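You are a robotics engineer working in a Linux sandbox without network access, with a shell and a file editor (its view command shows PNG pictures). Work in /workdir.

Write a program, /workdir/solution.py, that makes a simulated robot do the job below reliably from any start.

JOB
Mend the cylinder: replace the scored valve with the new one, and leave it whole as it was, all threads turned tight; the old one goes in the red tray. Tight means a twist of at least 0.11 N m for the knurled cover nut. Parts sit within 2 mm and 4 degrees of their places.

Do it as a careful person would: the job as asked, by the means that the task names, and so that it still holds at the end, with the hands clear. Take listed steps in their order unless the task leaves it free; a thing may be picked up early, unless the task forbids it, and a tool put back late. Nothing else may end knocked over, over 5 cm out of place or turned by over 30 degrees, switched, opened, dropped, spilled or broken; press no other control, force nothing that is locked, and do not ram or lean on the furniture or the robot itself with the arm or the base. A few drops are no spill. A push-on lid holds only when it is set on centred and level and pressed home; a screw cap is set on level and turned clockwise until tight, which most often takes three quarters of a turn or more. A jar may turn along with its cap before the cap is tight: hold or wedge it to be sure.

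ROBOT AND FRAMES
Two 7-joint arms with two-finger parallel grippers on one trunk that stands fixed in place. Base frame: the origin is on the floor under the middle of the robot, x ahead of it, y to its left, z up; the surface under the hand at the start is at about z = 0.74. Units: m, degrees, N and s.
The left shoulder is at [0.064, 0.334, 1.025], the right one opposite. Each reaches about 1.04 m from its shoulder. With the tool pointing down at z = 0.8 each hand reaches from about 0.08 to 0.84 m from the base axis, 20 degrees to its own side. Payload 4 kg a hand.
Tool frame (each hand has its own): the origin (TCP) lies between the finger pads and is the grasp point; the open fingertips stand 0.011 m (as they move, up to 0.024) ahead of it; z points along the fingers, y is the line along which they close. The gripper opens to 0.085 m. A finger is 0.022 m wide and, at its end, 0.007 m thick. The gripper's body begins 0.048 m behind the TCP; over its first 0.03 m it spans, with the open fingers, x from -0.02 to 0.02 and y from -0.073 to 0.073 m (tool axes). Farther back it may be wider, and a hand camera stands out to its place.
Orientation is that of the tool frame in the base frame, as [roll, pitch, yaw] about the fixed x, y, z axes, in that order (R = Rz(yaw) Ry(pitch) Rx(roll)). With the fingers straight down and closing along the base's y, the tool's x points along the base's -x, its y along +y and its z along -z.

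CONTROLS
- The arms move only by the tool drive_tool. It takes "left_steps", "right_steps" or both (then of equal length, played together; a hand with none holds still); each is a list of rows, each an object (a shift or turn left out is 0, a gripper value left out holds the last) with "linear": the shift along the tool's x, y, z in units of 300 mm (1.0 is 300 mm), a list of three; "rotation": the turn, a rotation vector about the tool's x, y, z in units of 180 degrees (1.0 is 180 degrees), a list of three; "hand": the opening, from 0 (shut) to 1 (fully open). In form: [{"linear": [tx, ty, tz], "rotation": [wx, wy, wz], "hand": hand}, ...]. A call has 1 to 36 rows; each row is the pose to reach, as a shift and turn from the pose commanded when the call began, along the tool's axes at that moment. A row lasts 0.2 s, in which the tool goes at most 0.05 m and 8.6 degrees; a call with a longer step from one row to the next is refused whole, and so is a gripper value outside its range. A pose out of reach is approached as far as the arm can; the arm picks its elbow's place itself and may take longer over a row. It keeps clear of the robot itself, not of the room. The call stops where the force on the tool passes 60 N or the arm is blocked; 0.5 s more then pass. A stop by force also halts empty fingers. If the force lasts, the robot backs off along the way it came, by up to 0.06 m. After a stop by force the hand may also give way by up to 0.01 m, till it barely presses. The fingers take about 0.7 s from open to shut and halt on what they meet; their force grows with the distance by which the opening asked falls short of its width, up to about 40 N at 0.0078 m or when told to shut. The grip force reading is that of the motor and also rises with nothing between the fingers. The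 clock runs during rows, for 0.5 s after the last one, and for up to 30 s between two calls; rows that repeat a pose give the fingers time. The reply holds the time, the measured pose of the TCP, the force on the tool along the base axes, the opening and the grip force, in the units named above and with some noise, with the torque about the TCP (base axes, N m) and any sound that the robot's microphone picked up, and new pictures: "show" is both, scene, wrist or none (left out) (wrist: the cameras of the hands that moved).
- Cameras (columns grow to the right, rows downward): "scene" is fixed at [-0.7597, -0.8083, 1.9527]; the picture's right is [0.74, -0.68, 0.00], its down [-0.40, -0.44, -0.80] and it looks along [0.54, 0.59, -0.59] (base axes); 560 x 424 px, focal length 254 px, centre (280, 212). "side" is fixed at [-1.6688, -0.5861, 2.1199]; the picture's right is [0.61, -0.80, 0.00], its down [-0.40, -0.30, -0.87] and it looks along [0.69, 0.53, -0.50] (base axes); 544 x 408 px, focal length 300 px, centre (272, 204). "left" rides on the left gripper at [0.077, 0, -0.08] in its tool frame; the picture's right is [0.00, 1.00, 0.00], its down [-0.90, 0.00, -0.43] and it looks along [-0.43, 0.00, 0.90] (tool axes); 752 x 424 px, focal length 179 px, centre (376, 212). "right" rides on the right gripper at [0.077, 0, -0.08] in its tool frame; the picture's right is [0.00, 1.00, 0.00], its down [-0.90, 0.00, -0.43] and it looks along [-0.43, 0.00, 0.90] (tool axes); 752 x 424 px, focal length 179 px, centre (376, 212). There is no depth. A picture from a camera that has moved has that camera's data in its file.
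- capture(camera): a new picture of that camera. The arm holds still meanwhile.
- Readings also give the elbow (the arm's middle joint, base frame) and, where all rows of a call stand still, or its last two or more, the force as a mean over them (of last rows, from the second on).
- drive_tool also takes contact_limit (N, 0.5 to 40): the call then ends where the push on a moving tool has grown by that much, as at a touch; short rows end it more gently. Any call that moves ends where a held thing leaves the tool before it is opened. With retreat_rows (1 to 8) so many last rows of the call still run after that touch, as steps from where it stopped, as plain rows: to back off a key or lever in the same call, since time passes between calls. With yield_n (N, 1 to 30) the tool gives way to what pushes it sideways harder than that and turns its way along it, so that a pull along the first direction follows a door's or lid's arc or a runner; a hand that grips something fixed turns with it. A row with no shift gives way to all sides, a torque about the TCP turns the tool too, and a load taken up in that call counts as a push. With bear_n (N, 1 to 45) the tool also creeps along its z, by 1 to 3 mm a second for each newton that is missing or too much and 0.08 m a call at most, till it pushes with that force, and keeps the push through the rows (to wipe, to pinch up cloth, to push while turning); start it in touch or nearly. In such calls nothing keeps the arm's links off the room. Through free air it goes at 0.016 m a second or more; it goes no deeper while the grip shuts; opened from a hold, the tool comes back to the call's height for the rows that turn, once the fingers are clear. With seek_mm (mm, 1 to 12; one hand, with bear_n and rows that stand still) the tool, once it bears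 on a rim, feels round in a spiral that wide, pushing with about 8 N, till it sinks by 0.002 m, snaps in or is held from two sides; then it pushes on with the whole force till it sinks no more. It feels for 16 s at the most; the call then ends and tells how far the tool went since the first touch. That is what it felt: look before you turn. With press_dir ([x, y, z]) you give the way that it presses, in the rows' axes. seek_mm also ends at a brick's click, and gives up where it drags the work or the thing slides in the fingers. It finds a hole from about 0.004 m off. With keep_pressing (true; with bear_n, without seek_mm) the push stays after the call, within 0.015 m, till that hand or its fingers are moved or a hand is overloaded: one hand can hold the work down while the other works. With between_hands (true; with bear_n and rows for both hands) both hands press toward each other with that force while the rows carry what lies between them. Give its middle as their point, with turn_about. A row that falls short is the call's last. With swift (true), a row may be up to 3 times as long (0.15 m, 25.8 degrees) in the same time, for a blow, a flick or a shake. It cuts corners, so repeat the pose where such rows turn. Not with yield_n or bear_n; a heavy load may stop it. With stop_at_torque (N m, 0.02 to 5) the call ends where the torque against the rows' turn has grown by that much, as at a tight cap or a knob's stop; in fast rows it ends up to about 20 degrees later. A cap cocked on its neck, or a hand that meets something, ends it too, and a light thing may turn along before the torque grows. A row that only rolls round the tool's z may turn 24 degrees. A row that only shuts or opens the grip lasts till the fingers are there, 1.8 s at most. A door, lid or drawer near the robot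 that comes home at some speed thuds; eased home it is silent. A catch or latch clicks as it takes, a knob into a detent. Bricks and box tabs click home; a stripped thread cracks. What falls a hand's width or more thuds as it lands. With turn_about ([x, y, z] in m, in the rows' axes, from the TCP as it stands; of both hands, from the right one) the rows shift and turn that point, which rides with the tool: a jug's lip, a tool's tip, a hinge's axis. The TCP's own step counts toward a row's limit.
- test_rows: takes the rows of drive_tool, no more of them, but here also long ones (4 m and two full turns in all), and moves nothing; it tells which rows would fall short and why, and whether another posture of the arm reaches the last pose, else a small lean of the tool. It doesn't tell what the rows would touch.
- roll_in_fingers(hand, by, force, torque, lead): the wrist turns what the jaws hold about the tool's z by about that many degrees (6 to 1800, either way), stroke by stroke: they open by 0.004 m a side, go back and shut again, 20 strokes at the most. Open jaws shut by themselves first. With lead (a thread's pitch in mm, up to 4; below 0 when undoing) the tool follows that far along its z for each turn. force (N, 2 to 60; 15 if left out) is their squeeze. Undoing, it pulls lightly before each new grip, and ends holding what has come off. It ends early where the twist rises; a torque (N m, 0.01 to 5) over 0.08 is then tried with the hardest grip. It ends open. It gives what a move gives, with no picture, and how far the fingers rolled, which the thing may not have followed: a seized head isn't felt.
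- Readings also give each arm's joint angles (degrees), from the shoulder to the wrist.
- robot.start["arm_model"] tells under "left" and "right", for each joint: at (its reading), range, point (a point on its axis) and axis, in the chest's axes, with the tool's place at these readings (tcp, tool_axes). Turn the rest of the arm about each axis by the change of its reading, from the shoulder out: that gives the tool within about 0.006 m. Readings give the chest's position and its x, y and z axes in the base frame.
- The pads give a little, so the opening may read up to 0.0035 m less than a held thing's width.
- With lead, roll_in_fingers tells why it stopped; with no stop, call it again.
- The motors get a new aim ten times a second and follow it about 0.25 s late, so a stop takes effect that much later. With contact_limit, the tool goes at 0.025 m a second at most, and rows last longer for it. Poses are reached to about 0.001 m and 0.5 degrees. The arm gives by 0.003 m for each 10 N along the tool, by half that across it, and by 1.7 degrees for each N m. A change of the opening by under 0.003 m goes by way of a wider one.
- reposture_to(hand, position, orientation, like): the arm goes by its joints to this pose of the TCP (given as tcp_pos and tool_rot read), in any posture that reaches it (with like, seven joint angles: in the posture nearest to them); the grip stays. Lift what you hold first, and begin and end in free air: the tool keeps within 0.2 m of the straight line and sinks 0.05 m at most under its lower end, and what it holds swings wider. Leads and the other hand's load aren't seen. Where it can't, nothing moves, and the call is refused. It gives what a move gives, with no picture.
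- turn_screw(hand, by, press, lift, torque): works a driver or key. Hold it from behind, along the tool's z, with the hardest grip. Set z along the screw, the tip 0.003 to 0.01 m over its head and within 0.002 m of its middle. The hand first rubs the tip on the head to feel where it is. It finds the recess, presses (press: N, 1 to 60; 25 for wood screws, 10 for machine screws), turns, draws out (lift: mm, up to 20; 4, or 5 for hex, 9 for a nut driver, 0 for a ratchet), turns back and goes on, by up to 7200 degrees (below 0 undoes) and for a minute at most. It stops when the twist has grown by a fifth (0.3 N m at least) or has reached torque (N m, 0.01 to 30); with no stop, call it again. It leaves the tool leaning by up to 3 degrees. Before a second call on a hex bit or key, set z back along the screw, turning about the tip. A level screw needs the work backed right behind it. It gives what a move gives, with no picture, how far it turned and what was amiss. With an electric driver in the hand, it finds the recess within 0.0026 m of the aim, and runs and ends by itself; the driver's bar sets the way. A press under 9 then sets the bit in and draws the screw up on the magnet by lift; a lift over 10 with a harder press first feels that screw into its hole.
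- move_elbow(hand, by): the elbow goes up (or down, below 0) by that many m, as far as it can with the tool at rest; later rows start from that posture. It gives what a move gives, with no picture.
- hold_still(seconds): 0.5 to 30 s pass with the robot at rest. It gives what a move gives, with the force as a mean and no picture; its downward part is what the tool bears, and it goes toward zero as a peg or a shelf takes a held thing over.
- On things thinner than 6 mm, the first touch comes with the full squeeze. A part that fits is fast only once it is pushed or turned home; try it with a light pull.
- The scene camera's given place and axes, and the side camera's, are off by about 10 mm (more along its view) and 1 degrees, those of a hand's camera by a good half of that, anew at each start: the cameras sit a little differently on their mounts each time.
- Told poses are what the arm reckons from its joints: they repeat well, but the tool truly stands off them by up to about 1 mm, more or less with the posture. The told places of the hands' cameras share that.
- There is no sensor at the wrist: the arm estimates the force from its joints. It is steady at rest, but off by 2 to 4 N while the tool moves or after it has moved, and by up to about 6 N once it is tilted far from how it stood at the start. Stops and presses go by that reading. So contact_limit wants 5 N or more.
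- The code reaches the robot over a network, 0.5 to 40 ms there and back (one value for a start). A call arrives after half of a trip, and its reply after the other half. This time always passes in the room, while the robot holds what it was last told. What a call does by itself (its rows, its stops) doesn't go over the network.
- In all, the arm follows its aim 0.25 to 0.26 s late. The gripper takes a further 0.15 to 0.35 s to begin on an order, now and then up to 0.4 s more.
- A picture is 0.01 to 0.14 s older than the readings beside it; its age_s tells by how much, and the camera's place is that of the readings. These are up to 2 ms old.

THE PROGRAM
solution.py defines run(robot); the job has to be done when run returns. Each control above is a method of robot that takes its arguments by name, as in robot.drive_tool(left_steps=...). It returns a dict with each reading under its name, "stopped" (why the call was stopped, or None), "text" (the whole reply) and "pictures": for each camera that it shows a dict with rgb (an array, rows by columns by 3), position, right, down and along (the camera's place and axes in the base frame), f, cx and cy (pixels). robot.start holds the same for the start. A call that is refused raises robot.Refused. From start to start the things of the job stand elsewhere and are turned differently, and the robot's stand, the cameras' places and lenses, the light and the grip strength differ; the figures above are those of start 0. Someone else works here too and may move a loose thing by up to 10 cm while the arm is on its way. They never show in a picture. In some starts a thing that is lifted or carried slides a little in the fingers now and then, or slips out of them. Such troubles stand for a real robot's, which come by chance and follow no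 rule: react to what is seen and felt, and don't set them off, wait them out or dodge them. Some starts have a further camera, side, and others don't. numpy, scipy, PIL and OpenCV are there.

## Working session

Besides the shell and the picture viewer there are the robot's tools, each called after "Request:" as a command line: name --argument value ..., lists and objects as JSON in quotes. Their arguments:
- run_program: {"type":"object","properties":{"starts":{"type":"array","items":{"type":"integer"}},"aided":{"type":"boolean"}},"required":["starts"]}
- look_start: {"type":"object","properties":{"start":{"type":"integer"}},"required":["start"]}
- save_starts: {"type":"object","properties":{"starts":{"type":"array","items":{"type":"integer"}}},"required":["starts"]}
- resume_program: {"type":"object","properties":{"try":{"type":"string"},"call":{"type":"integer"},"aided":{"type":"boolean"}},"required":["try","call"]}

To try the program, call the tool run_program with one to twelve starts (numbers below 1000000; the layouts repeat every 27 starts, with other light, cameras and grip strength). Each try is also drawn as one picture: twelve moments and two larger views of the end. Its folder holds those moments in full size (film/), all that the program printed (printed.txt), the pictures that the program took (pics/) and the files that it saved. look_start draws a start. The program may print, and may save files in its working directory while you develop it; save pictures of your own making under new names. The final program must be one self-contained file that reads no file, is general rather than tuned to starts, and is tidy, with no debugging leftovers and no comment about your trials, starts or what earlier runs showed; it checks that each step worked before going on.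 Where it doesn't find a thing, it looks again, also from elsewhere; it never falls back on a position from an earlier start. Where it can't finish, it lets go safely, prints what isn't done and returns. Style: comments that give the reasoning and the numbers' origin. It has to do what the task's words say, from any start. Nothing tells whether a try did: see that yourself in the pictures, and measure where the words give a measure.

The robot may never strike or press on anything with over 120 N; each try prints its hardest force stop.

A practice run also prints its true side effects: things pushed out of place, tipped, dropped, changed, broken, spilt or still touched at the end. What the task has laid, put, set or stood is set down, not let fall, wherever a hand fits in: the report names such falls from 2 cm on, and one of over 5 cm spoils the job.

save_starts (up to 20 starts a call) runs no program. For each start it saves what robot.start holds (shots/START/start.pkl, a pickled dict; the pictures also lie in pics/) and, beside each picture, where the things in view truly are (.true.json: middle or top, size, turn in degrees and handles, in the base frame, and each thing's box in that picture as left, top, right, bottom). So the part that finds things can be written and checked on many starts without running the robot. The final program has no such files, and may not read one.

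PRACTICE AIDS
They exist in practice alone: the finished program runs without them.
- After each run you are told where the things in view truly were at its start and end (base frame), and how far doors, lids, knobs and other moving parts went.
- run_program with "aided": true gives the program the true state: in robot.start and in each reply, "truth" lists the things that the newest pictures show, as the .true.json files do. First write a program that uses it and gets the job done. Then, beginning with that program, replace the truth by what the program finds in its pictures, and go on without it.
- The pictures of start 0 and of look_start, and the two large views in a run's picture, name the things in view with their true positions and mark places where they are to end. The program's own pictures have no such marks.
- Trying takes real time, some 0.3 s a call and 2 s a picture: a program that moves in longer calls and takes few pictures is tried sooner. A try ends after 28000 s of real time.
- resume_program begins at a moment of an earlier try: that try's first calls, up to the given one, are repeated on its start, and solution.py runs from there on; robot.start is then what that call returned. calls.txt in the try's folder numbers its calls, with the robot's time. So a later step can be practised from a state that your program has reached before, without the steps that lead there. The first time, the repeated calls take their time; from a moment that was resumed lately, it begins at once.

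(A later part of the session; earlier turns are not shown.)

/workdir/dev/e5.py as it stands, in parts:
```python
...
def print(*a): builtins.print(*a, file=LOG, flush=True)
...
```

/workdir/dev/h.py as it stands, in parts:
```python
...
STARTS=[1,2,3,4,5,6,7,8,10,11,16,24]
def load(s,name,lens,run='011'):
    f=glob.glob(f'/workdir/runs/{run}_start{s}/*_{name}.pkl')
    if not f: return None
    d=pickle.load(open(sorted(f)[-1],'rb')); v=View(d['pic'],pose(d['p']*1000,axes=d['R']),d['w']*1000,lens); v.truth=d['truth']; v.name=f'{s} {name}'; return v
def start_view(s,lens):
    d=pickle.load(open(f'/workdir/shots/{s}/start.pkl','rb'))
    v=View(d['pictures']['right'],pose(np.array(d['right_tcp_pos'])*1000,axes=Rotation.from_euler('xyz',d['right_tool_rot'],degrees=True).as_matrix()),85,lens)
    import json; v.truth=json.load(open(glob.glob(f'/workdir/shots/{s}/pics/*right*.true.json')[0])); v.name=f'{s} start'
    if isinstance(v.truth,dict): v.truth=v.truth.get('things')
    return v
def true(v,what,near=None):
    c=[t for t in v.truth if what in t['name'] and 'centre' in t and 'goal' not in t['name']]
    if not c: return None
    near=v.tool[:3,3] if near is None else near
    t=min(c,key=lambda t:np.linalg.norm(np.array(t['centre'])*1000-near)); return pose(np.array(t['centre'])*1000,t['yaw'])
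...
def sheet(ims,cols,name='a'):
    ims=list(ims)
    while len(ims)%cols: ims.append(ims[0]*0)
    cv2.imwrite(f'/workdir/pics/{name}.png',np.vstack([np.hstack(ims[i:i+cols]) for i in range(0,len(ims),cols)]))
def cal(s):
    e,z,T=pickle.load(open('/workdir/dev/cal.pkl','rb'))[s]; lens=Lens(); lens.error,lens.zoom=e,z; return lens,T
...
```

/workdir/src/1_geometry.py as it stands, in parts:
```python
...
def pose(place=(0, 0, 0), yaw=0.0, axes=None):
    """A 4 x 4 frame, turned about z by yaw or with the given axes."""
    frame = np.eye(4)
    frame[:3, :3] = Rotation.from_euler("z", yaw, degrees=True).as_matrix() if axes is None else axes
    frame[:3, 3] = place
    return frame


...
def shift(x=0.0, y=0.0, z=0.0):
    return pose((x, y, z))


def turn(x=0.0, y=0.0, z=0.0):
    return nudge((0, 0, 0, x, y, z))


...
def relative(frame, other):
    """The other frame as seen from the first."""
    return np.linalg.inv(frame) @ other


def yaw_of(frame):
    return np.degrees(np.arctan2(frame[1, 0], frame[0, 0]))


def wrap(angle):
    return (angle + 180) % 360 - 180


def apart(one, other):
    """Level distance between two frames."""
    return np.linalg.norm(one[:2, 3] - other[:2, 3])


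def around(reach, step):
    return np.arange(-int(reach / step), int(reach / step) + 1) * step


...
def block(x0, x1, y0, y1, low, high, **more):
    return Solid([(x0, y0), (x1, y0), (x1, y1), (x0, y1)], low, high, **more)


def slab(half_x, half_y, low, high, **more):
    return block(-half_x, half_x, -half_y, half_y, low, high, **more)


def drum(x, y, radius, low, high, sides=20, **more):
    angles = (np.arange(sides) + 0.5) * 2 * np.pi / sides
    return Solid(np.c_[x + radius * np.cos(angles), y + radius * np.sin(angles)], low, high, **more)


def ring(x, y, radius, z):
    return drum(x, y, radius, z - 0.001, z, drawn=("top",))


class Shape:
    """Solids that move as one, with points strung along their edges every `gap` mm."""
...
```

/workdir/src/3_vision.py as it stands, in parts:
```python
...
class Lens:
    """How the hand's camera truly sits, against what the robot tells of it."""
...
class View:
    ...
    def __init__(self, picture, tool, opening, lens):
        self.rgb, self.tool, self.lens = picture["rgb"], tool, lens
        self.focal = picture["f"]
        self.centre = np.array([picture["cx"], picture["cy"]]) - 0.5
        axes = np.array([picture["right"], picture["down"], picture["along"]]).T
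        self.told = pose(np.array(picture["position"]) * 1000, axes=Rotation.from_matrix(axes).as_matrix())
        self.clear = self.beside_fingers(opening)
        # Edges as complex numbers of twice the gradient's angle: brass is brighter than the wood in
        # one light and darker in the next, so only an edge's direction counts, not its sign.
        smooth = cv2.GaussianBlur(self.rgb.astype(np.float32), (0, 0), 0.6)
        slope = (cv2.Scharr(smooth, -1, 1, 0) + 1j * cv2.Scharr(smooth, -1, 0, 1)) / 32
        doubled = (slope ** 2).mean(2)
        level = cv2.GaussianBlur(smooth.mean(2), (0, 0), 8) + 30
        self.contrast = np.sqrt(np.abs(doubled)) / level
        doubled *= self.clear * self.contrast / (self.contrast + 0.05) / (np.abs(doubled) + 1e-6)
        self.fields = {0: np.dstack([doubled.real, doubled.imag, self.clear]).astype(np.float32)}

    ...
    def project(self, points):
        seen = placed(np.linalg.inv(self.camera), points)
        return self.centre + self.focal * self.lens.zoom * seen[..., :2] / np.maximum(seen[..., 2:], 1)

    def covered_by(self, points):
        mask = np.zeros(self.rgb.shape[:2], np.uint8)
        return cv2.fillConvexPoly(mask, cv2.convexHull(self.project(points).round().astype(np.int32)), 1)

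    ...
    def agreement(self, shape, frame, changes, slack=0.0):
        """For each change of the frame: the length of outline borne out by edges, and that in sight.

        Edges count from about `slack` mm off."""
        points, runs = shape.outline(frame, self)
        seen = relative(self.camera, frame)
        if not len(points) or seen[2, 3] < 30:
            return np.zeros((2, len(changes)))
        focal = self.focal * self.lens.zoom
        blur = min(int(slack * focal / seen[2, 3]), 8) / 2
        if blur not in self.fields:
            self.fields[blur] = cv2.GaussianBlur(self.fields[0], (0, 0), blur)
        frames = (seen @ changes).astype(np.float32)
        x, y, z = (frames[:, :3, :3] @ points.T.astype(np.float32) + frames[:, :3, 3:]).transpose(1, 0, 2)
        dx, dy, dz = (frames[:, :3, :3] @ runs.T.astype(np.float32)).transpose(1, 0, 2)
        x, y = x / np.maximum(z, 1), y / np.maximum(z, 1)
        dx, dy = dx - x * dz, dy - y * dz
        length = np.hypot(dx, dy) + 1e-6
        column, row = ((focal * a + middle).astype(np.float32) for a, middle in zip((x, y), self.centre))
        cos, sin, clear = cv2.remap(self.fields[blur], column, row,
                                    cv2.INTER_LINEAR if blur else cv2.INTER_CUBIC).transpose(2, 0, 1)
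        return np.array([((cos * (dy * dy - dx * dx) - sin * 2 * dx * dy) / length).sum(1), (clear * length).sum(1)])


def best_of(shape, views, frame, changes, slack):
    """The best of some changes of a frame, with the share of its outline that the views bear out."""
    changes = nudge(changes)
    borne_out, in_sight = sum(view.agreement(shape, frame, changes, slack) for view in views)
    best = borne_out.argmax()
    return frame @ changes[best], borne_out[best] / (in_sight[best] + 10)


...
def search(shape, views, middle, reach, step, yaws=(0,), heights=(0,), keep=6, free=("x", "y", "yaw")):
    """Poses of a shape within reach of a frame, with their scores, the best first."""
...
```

View /workdir/pics/a.png

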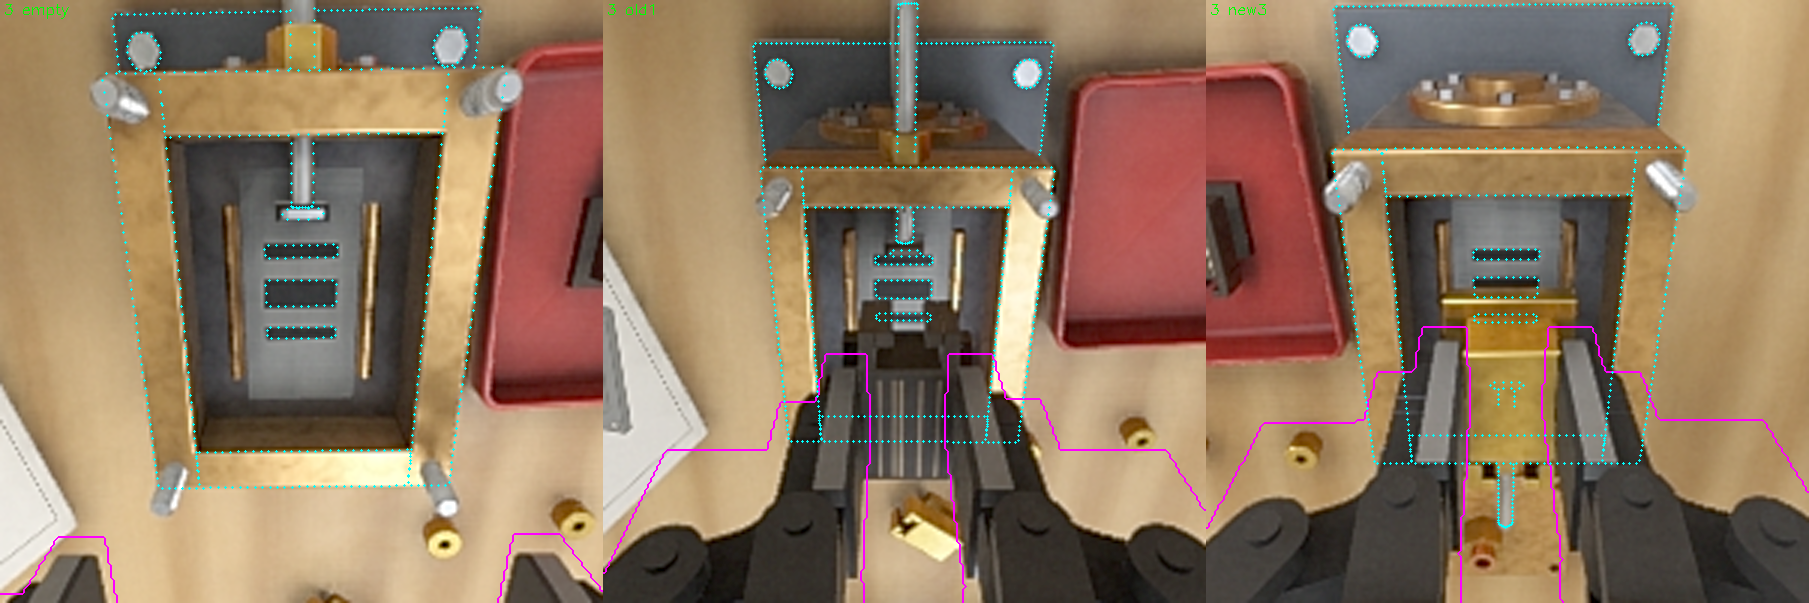

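```bash
cd /workdir && cat > src/2_parts.py <<'E'
# ---------------------------------------------------------------- the parts
# Sizes are those of the kit, measured in the hand camera's pictures. Each part has its origin in
# the middle of its underside. The cylinder's x points to its rods, a valve's x to its T-slot.

TABLE = 740.0               # as the task gives it; a touch on the cover corrects it
CORNERS = np.array([(1, 1), (-1, -1), (1, -1), (-1, 1)])    # crosswise, as nuts are tightened
STUDS = CORNERS * (41.55, 33.55)
BOLTS = CORNERS * (64.0, 48.0)
PLATE_TOP, BOLT_TOP, CHEST_FLOOR, RIM, COVER_TOP, NUT_TOP = 8.0, 14.0, 72.0, 94.0, 100.0, 112.0
THREAD, PITCH = 6.0, 1.0    # a nut takes hold 6 mm over its seat
VALVE_SEAT = 3.0            # along the chest, with the T-slot round the rod's collar
TRAY_FLOOR = 4.0
TOP_ONLY, NO_EDGES = dict(drawn=("top",)), dict(drawn=())


def rod(start, end, radius, height):
    return drum(0, 0, radius, start, end, frame=shift(z=height) @ turn(y=90))


BASE = [slab(75, 58, 0, PLATE_TOP, **TOP_ONLY), slab(47, 39, PLATE_TOP, CHEST_FLOOR - 1, **NO_EDGES),
        slab(56, 28, 12, 68, **NO_EDGES), rod(55, 86, 2.5, 83), rod(58, 100, 4, 40),
        *(ring(x, y, 5.2, BOLT_TOP) for x, y in BOLTS)]
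WALLS = [block(*sides, CHEST_FLOOR - 1, RIM, **TOP_ONLY)
         for sides in ((36, 47, -28, 28), (-47, -36, -28, 28), (-47, 47, 28, 39), (-47, 47, -39, -28))]
PORTS = [block(x0, x1, -9.4, 9.4, CHEST_FLOOR - 0.01, CHEST_FLOOR, **TOP_ONLY)
         for x0, x1 in ((-12.3, -9.2), (-3.4, 3.4), (9.2, 12.3))]
CYLINDER = Shape([*BASE, slab(48, 40, CHEST_FLOOR - 1, COVER_TOP, **TOP_ONLY),
                  *(ring(x, y, radius, NUT_TOP) for x, y in STUDS for radius in (3, 7.8))], gap=4)
CHEST = Shape(BASE + WALLS + PORTS, gap=2)
COVER = Shape([slab(48, 40, 0, 6), drum(0, 0, 12, 6, 20, sides=6), drum(0, 0, 6.5, 20, 26.3, **TOP_ONLY),
               ring(0, 0, 4.2, 26.3), *(ring(x, y, 3.5, 6) for x, y in STUDS)], gap=2)
VALVE = Shape([block(-19.3, 14.7, -15, 15, 0, 6), slab(15, 10, 6, 20),
               *(block(x0, 23.5, *sorted((side * y0, side * y1)), 8.4, 20)
                 for side in (1, -1) for x0, y0, y1 in ((15, 7.3, 10), (20.6, 3.1, 7.3)))])
NUT = Shape([drum(0, 0, 7.8, 1, 12), ring(0, 0, 3, 12)])
TRAY = Shape([slab(59, 49, 0, 22, **TOP_ONLY)], gap=4)
NUT_MARK = Shape([ring(0, 0, radius, 0) for radius in (2, 3, 3.5, 7.8)])
BOLT_MARK = Shape([ring(0, 0, radius, 0) for radius in (4.5, 5.5)])


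E
cat > dev/u6.py <<'E'
exec(open('dev/h.py').read())
for s in range(0,40):
    t0=time.time(); v=start_view(s,Lens()); T0=true(v,'chest cover')
    r=search(CYLINDER,[v],pose((520,-400,740)),300,6,yaws=range(0,180,15),keep=12,free=('x','y','z','yaw'))
    T,q=r[0]; o=[b for a,b in r if apart(a,T)>30]
    print(s,relative(T0,T)[:3,3].round()+[0,0,107],round(wrap(2*(yaw_of(T)-yaw_of(T0)))/2),round(q,2),np.round(o[:1],2),round(time.time()-t0),end=' | ')
E
cat > dev/u7.py <<'E'
exec(open('dev/h.py').read())
for what,sh,off,names in (('nut',NUT,(0,0,-6),[f'{n}{i}' for n in('hover','held','low') for i in range(4)]),('new valve',VALVE,(-2.1,0,-10),['new3']),('scored',VALVE,(-2.1,0,-10),['old1','old2']),('chest cover',COVER,(0,0,-13),['cov2','cov8','cov3'])):
    E=[]
    for s in STARTS:
        lens,C=cal(s); bias=C[:3,3]-np.r_[np.round(C[:2,3]/10)*10,740]
        for n in names:
            v=load(s,n,lens)
            if v is None or true(v,what) is None: continue
            T0=shift(*bias)@true(v,what)@shift(*off)
            T,q=search(sh,[v],T0@shift(1,1,3),4,1,yaws=around(12,4) if sh is not NUT else (0,),heights=around(9,1.5),free=('x','y','z')+(('yaw',) if sh is not NUT else ()))[0]
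            e=np.r_[(T[:3,3]-T0[:3,3])@v.tool[:3,:3],wrap(yaw_of(T)-yaw_of(T0)),q]; E.append(e)
            if np.abs(e[:4]).max()>2: print('  ',s,n,e)
    print(what,len(E),np.mean(E,0),np.std(E,0),np.min(E,0)[-1])
E
(python3 dev/u6.py > /tmp/u6.txt &) ; python3 dev/u7.py; sleep 100; cat /tmp/u6.txt
```

```text
   2 held2 [ 1.66 -0.55 -2.25  0.    0.51]
   2 held3 [ 1.83 -0.47 -2.37  0.    0.53]
   3 hover2 [ 2.81 -0.05 -2.75  0.    0.43]
   3 held2 [ 2.22 -0.22 -2.36  0.    0.58]
   4 hover0 [ 1.23  0.01 -2.13  0.    0.32]
   4 hover3 [-2.27 -0.57  1.98  0.    0.42]
   4 held3 [-3.7   0.54  4.62  0.    0.64]
   4 low0 [-4.64 -0.05  5.63  0.    0.29]
   4 low1 [-6.4  -1.19  7.26  0.    0.36]
   4 low2 [-7.21 -1.05  7.87  0.    0.26]
   4 low3 [-4.6  -0.05  5.25  0.    0.4 ]
   5 hover1 [ 1.83 -0.47 -2.5   0.    0.47]
   5 held2 [ 1.81  0.49 -2.12  0.    0.51]
   5 low0 [-1.02  0.8   2.13  0.    0.4 ]
   5 low1 [ 2.46 -0.32 -3.48  0.    0.42]
   6 hover1 [ 1.91 -0.92 -2.    0.    0.52]
   6 hover2 [ 2.18 -0.6  -2.25  0.    0.44]
   6 low2 [ 2.86 -0.22 -2.64  0.    0.35]
   6 low3 [-4.34 -0.44  3.87  0.    0.41]
   8 hover0 [ 2.   -0.71 -2.38  0.    0.41]
   8 hover1 [ 1.67 -0.54 -2.75  0.    0.5 ]
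   8 held3 [ 1.55 -0.49 -2.13  0.    0.53]
   8 low1 [-3.67  0.3   4.49  0.    0.49]
   8 low2 [-4.61 -0.67  5.49  0.    0.39]
   10 hover1 [ 4.07 -0.59 -5.01  0.    0.44]
   10 hover3 [ 2.58 -0.95 -3.    0.    0.44]
   10 held0 [ 1.83 -0.47 -3.12  0.    0.51]
   10 low0 [-2.37  0.14  2.37  0.    0.28]
   10 low1 [-2.69  0.02  2.    0.    0.4 ]
   10 low3 [-5.    1.02  4.38  0.    0.37]
   11 held2 [ 1.57 -0.1  -2.38  0.    0.43]
   11 low1 [-2.93 -1.49  3.62  0.    0.35]
   11 low2 [-5.8  -0.68  6.16  0.    0.31]
   11 low3 [-2.8  -0.86  2.75  0.    0.37]
   16 hover0 [ 2.27 -0.41 -3.5   0.    0.39]
   16 hover2 [ 2.49 -0.19 -3.    0.    0.5 ]
   16 held0 [ 1.77  0.36 -2.25  0.    0.51]
   16 held2 [ 1.92  0.44 -2.13  0.    0.46]
   24 held1 [-2.29  0.01  3.01  0.    0.63]
nut 117 [-0.06 -0.14 -0.02  0.    0.47] [2.02 0.49 2.31 0.   0.1 ] 0.2583974003791809
   3 new3 [-3.26  0.87  3.12  0.    0.47]
   4 new3 [-0.07  1.09  1.49  2.21  0.28]
   10 new3 [ 5.67 -0.09 -8.39 -2.48  0.31]
   11 new3 [-3.86 -1.01  4.27  2.13  0.42]
new valve 9 [0.15 0.21 0.21 0.66 0.38] [2.58 0.62 3.39 1.37 0.08] 0.2781103849411011
   2 old1 [-0.54 -1.59  1.38 -4.65  0.33]
   4 old1 [-1.39  0.24  2.62  1.22  0.27]
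   4 old2 [-0.49  1.08  1.75  2.48  0.28]
   8 old2 [ 1.17 -3.11 -0.87  2.82  0.29]
   11 old1 [-1.5  -0.25  2.5  -0.61  0.29]
scored 19 [-0.37  0.15  0.93  0.23  0.32] [0.76 0.97 0.92 1.62 0.03] 0.26979860663414
chest cover 30 [-0.15  0.27 -0.12  0.14  0.57] [0.34 0.32 0.34 0.29 0.08] 0.38847145438194275
0 [-355.  200.    6.] 88 0.4 [0.39] 3 | 1 [ 2. -2. 11.] 0 0.49 [0.41] 3 | 2 [-204.  281.   -3.] -44 0.59 [0.43] 3 | 3 [-5.  0.  3.] 0 0.47 [0.37] 3 | 4 [-402.  261.  -33.] -3 0.42 [0.39] 3 | 5 [-323.  201.   28.] 0 0.58 [0.56] 3 | 6 [-2. -6. -2.] 1 0.41 [0.37] 3 | 7 [-372.  218.    8.] 0 0.43 [0.42] 3 | 8 [-298.  173.   -3.] -66 0.74 [0.53] 3 | 9 [ -6.  10. -13.] 0 0.42 [0.42] 3 | 10 [-402.  142.  -14.] 2 0.4 [0.37] 3 | 11 [-314.  276.   -1.] -73 0.41 [0.4] 3 | 12 [ 4. -2.  1.] 0 0.45 [0.38] 3 | 13 [-350.  222.    6.] -2 0.51 [0.43] 3 | 14 [ 0. -4.  4.] 0 0.49 [0.44] 3 | 15 [-396.  245.  -19.] -4 0.45 [0.39] 3 | 16 [-389.  238.  -21.] -4 0.46 [0.42] 3 | 17 [-397.  157.  -18.] 89 0.46 [0.41] 3 | 18 [-380.  173.   -9.] -45 0.56 [0.46] 3 | 19 [-358.  170.  -24.] -47 0.75 [0.56] 3 | 20 [-346.  122.   13.] -5 0.48 [0.47] 3 | 21 [10.  2.  4.] -1 0.43 [0.29] 3 | 22 [-338.  241.   -1.] -47 0.64 [0.46] 3 | 23 [-271.  220.   -3.] -32 0.5 [0.49] 3 | 24 [-309.  108.  -19.] -51 0.42 [0.4] 3 | 25 [-297.  256.    9.] -66 0.46 [0.42] 3 | 26 [ 5. 10. -1.] 0 0.45 [0.43] 3 | 27 [-245.  288.   -8.] -66 0.71 [0.41] 3 | 28 [-337.  136.   20.] 90 0.56 [0.52] 3 | 29 [-286.  222.  -19.] -42 0.54 [0.42] 2 | 30 [ 7. -2. -1.] -1 0.42 [0.38] 2 | 31 [-375.  160.  -24.] -47 0.65 [0.41] 2 | 32 [-297.  284.    2.] -65 0.75 [0.52] 2 | 33 [-2. -3.  9.] 1 0.4 [0.36] 2 | 34 [-398.  253.  -22.] 0 0.45 [0.44] 2 | 35 [-3. -6.  4.] 0 0.43 [0.39] 2 | 36 [ 2. -2. -8.] 0 0.45 [0.43] 2 | 37 [-4. -8.  0.] 0 0.43 [0.43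] 2 | 38 [-352.  239.   -8.] -46 0.48 [0.44] 2 | 39 [-2.  3.  7.] 0 0.44 [0.43] 2 | 
```

```bash
cd /workdir && python3 - <<'E'
s=open('src/3_vision.py').read()
s=s.replace("np.dstack([doubled.real, doubled.imag, self.clear])","np.dstack([doubled.real, doubled.imag])")
s=s.replace('''        """For each change of the frame: the length of outline borne out by edges, and that in sight.

        Edges count from about `slack` mm off."""''','''        """For each change of the frame, the share of a shape's outline that has an edge within `slack` mm."""''')
s=s.replace("return np.zeros((2, len(changes)))","return np.zeros(len(changes))")
s=s.replace("""        cos, sin, clear = cv2.remap(self.fields[blur], column, row,
                                    cv2.INTER_LINEAR if blur else cv2.INTER_CUBIC).transpose(2, 0, 1)
        return np.array([((cos * (dy * dy - dx * dx) - sin * 2 * dx * dy) / length).sum(1), (clear * length).sum(1)])
""","""        cos, sin = cv2.remap(self.fields[blur], column, row,
                             cv2.INTER_LINEAR if blur else cv2.INTER_CUBIC).transpose(2, 0, 1)
        return ((cos * (dy * dy - dx * dx) - sin * 2 * dx * dy) / length).sum(1) / length.sum(1)
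""")
s=s.replace("""    borne_out, in_sight = sum(view.agreement(shape, frame, changes, slack) for view in views)
    best = borne_out.argmax()
    return frame @ changes[best], borne_out[best] / (in_sight[best] + 10)
""","""    scores = np.mean([view.agreement(shape, frame, changes, slack) for view in views], axis=0)
    return frame @ changes[scores.argmax()], scores.max()
""")
s=s.replace("""    def covered_by(self, points):""","""    def sample(self, image, points):
        \"\"\"What an image of this view holds at some points of the room; 0 outside it.\"\"\"
        spots = self.project(points).astype(np.float32)
        values = cv2.remap(image, spots.reshape(len(spots), -1, 2), None, cv2.INTER_LINEAR)
        return values.reshape(spots.shape[:-1] + image.shape[2:])

    def covered_by(self, points):""")
open('src/3_vision.py','w').write(s)
E
cat > dev/u8.py <<'E'
exec(open('dev/h.py').read())
ims=[]
for s in (4,11,16,3,1,24):
    lens,C=cal(s); V=[start_view(s,lens)]+[load(s,n,lens) for n in ('survey0','survey1','survey2','cal0')]
    X,Y=np.meshgrid(np.arange(850,130,-2.),np.arange(-130,-850,-2.),indexing='ij'); P=np.dstack([X,Y,X*0+740])
    free=0;seen=0;yel=0
    for v in V:
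        hsv=cv2.cvtColor(cv2.GaussianBlur(v.rgb.astype(np.float32)/255,(0,0),1),cv2.COLOR_RGB2HSV)
        vis=v.sample(v.clear,P)>.99; h=v.sample(hsv,P); m=np.median(h[vis&(h[...,1]>.3)],0)
        con=v.sample(cv2.GaussianBlur(v.contrast.astype(np.float32),(0,0),1),P)
        f=vis&(con<.03)&(abs(h[...,0]-m[0])<12)&(h[...,1]>.5*m[1])&(h[...,2]>.4*m[2])
        free=free+f; seen=seen+vis
        h=v.sample(hsv,P+[0,0,18]); y=np.clip(wrap(h[...,0]-m[0]),0,20)*(h[...,0]<70)*h[...,1]*vis; yel=yel+y
        if v is V[2]: a=v.sample(np.ascontiguousarray(v.rgb[...,::-1]),P); b=np.clip(con*3000,0,255); print(m)
    g=lambda x:cv2.cvtColor(np.clip(x,0,255).astype(np.uint8),cv2.COLOR_GRAY2BGR)
    ims+=[a,g(b),g(free*50),g(free/np.maximum(seen,1)*255),g(yel/np.maximum(seen,1)*35)]
sheet(ims[:15],5); sheet(ims[15:],5,'b')
E
(python3 dev/u6.py > /tmp/u6.txt &) ; python3 dev/u8.py; sleep 100; cat /tmp/u6.txt
```

```text
[34.8   0.49  0.61]
[32.77  0.53  0.62]
[34.76  0.53  0.76]
[34.03  0.47  0.7 ]
[33.62  0.43  0.64]
[34.39  0.51  0.75]
0 [3. 1. 9.] 0 0.39 [0.22] 2 | 1 [ 2. -2. 11.] 0 0.5 [0.27] 2 | 2 [-4. -4. -1.] 1 0.43 [0.27] 2 | 3 [-5.  0.  3.] 0 0.48 [0.31] 2 | 4 [-5.  3. -8.] -1 0.4 [0.33] 2 | 5 [-2.  0.  0.] 0 0.46 [0.3] 2 | 6 [-2. -6. -2.] 1 0.42 [0.27] 2 | 7 [-4. -2. -1.] 0 0.42 [0.24] 2 | 8 [ 2. -4. -2.] 0 0.42 [0.21] 2 | 9 [ -6.  10. -13.] 0 0.42 [0.27] 2 | 10 [-6.  1.  8.] 0 0.37 [0.27] 2 | 11 [-1. -1. -6.] -1 0.41 [0.22] 2 | 12 [ 4. -2.  1.] 0 0.46 [0.32] 2 | 13 [-6. -1. -2.] 0 0.44 [0.26] 2 | 14 [ 0. -4.  4.] 0 0.49 [0.34] 2 | 15 [-7. -1.  0.] 0 0.4 [0.22] 2 | 16 [ -2. -11.   7.] 0 0.42 [0.31] 2 | 17 [ 7. -6. -5.] -1 0.41 [0.28] 2 | 18 [-1.  3. -1.] 0 0.46 [0.22] 2 | 19 [-4. -7.  0.] 1 0.45 [0.29] 2 | 20 [-3. -1.  5.] 0 0.47 [0.3] 2 | 21 [10.  2.  4.] -1 0.41 [0.26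] 2 | 22 [ -1. -10.   3.] 0 0.42 [0.31] 2 | 23 [-9. -7. -4.] -1 0.41 [0.29] 2 | 24 [-5. -3.  5.] 0 0.4 [0.26] 2 | 25 [ 6. -2.  2.] 1 0.38 [0.21] 2 | 26 [ 5. 10. -1.] 0 0.46 [0.27] 2 | 27 [ 1.  5. -1.] -1 0.38 [0.26] 2 | 28 [ -7.   1. -14.] 0 0.49 [0.32] 2 | 29 [ 1. -1. -1.] 0 0.41 [0.24] 2 | 30 [ 7. -2. -1.] -1 0.43 [0.32] 2 | 31 [ 2. -7.  6.] 1 0.37 [0.29] 2 | 32 [ 2. -2.  3.] 1 0.44 [0.23] 2 | 33 [-2. -3.  9.] 1 0.4 [0.25] 2 | 34 [ 0. -5.  6.] 0 0.45 [0.26] 2 | 35 [-3. -6.  4.] 0 0.44 [0.22] 2 | 36 [ 2. -2. -8.] 0 0.45 [0.32] 2 | 37 [-4. -8.  0.] 0 0.44 [0.32] 2 | 38 [-10. -11.   8.] 0 0.44 [0.21] 2 | 39 [-2.  3.  7.] 0 0.44 [0.34] 2 | 
```

View /workdir/pics/a.png

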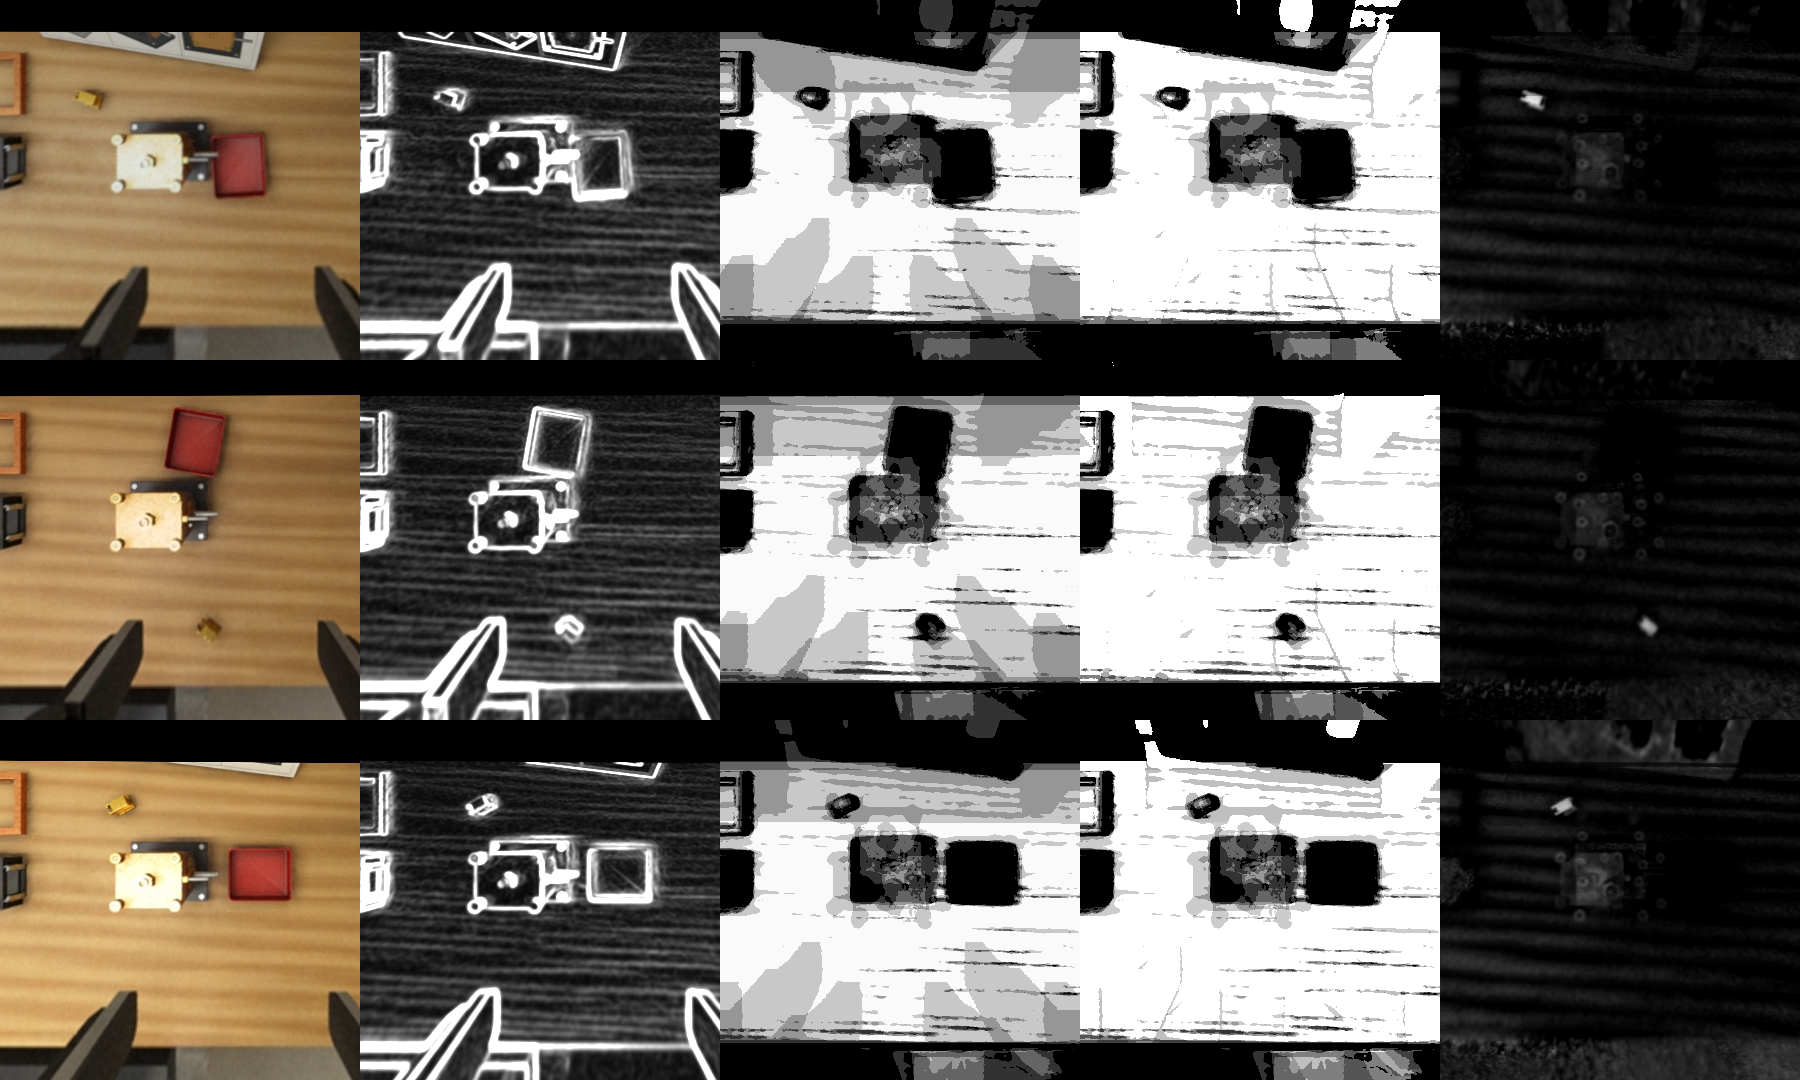

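```bash
cd /workdir && cat > dev/u9.py <<'E'
exec(open('dev/h.py').read())
for s in (2,8,16):
    M=[]
    for f in sorted(glob.glob(f'runs/011_start{s}/*.pkl')):
        d=pickle.load(open(f,'rb')); M.append((d['pic']['position']-d['p'])@d['R']*1000)
    print(s,np.mean(M,0),np.std(M,0))
ims=[]
for s in STARTS:
    lens,C=cal(s); v=load(s,'survey2',lens)
    X,Y=np.meshgrid(np.arange(800,250,-4.),np.arange(-200,-750,-4.),indexing='ij'); P=np.dstack([X,Y,X*0+740])
    H=lambda v:cv2.cvtColor(cv2.GaussianBlur(v.rgb.astype(np.float32)/255,(0,0),1),cv2.COLOR_RGB2HSV)
    m=np.median(v.sample(H(v),P)[v.sample(v.clear,P)>.99],0)
    for n in ('survey0','held0','tray1' if s%2 else 'new0'):
        v=load(s,n,lens) or load(s,'put0',lens); h=H(v); dh=wrap(h[...,0]-m[0]); sat=h[...,1]/m[1]; val=h[...,2]/m[2]
        im=v.rgb[...,::-1].copy()
        im[(abs(dh)>12)|(sat<.35)]=(255,0,0); im[val<.42]=(255,255,0); im[(dh>5)&(dh<30)&(sat>.9)]=(0,255,0); im[(abs(dh+36)<16)&(sat>.6)&(val>.3)]=(255,0,255); im[v.clear<1]//=3
        ims.append(cv2.resize(im,None,fx=.42,fy=.42,interpolation=cv2.INTER_AREA))
sheet(ims,6)
E
python3 dev/u9.py; grep -h -m1 "^bear" runs/011_start*/log.txt | cut -c1-110
```

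```text
2 [ 77.02  -0.13 -79.45] [0.59 0.38 0.17]
8 [ 76.93  -0.04 -79.61] [0.35 0.33 0.16]
16 [ 76.88  -0.06 -79.62] [0.27 0.4  0.15]
bear t 72.8 [0.6005, -0.4882, 0.8642] [179.9, -0.2, 0.1] F [0.8, -0.3, 5.3] M [-0.13, 0.23, -0.03] w 0.0004 0.
bear t 75.8 [0.5503, -0.4386, 0.8641] [179.7, 0.1, -0.1] F [-2.7, -1.0, 5.7] M [-0.01, -0.06, -0.14] w 0.0019 
bear t 81.3 [0.5506, -0.4377, 0.8636] [180.0, -0.2, 0.3] F [0.6, 4.6, 4.5] M [-0.5, 0.04, -0.11] w 0.0 33.7 j 
bear t 76.8 [0.5499, -0.4379, 0.8668] [-179.8, 0.2, 0.1] F [0.0, -0.7, 3.0] M [-0.06, 0.05, 0.12] w 0.0025 0.0
bear t 82.2 [0.5507, -0.4383, 0.8635] [-179.9, -0.2, -0.2] F [-0.4, 1.8, 5.1] M [-0.08, -0.14, -0.17] w 0.0019
bear t 77.6 [0.6502, -0.4376, 0.8648] [179.9, 0.2, -0.3] F [-0.3, 0.3, 2.2] M [-0.13, -0.12, 0.12] w 0.0039 0.
bear t 79.5 [0.5505, -0.4377, 0.8637] [-180.0, 0.0, 0.1] F [-0.8, 0.4, 3.9] M [0.17, -0.1, 0.08] w 0.0029 0.1 
bear t 83.0 [0.5498, -0.4379, 0.8641] [-179.8, 0.1, 0.3] F [0.8, 0.6, 1.4] M [-0.12, 0.14, 0.02] w 0.0036 0.0 
bear t 78.9 [0.5503, -0.4374, 0.8641] [179.7, 0.0, 0.3] F [-0.8, 0.1, 4.3] M [0.15, -0.02, 0.06] w 0.0024 0.1 
bear t 84.8 [0.6005, -0.4367, 0.8638] [179.9, -0.3, 0.0] F [1.3, -0.1, 3.4] M [0.12, 0.18, -0.03] w 0.0 1.3 j 
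bear t 82.9 [0.5505, -0.4389, 0.8637] [-179.8, 0.0, 0.3] F [-0.2, -0.9, 4.0] M [-0.08, 0.05, 0.07] w 0.0 5.2 j
bear t 78.5 [0.6512, -0.4382, 0.8637] [179.9, 0.0, 0.0] F [1.2, 0.8, 4.5] M [-0.44, 0.02, -0.11] w 0.0 6.4 j [
```

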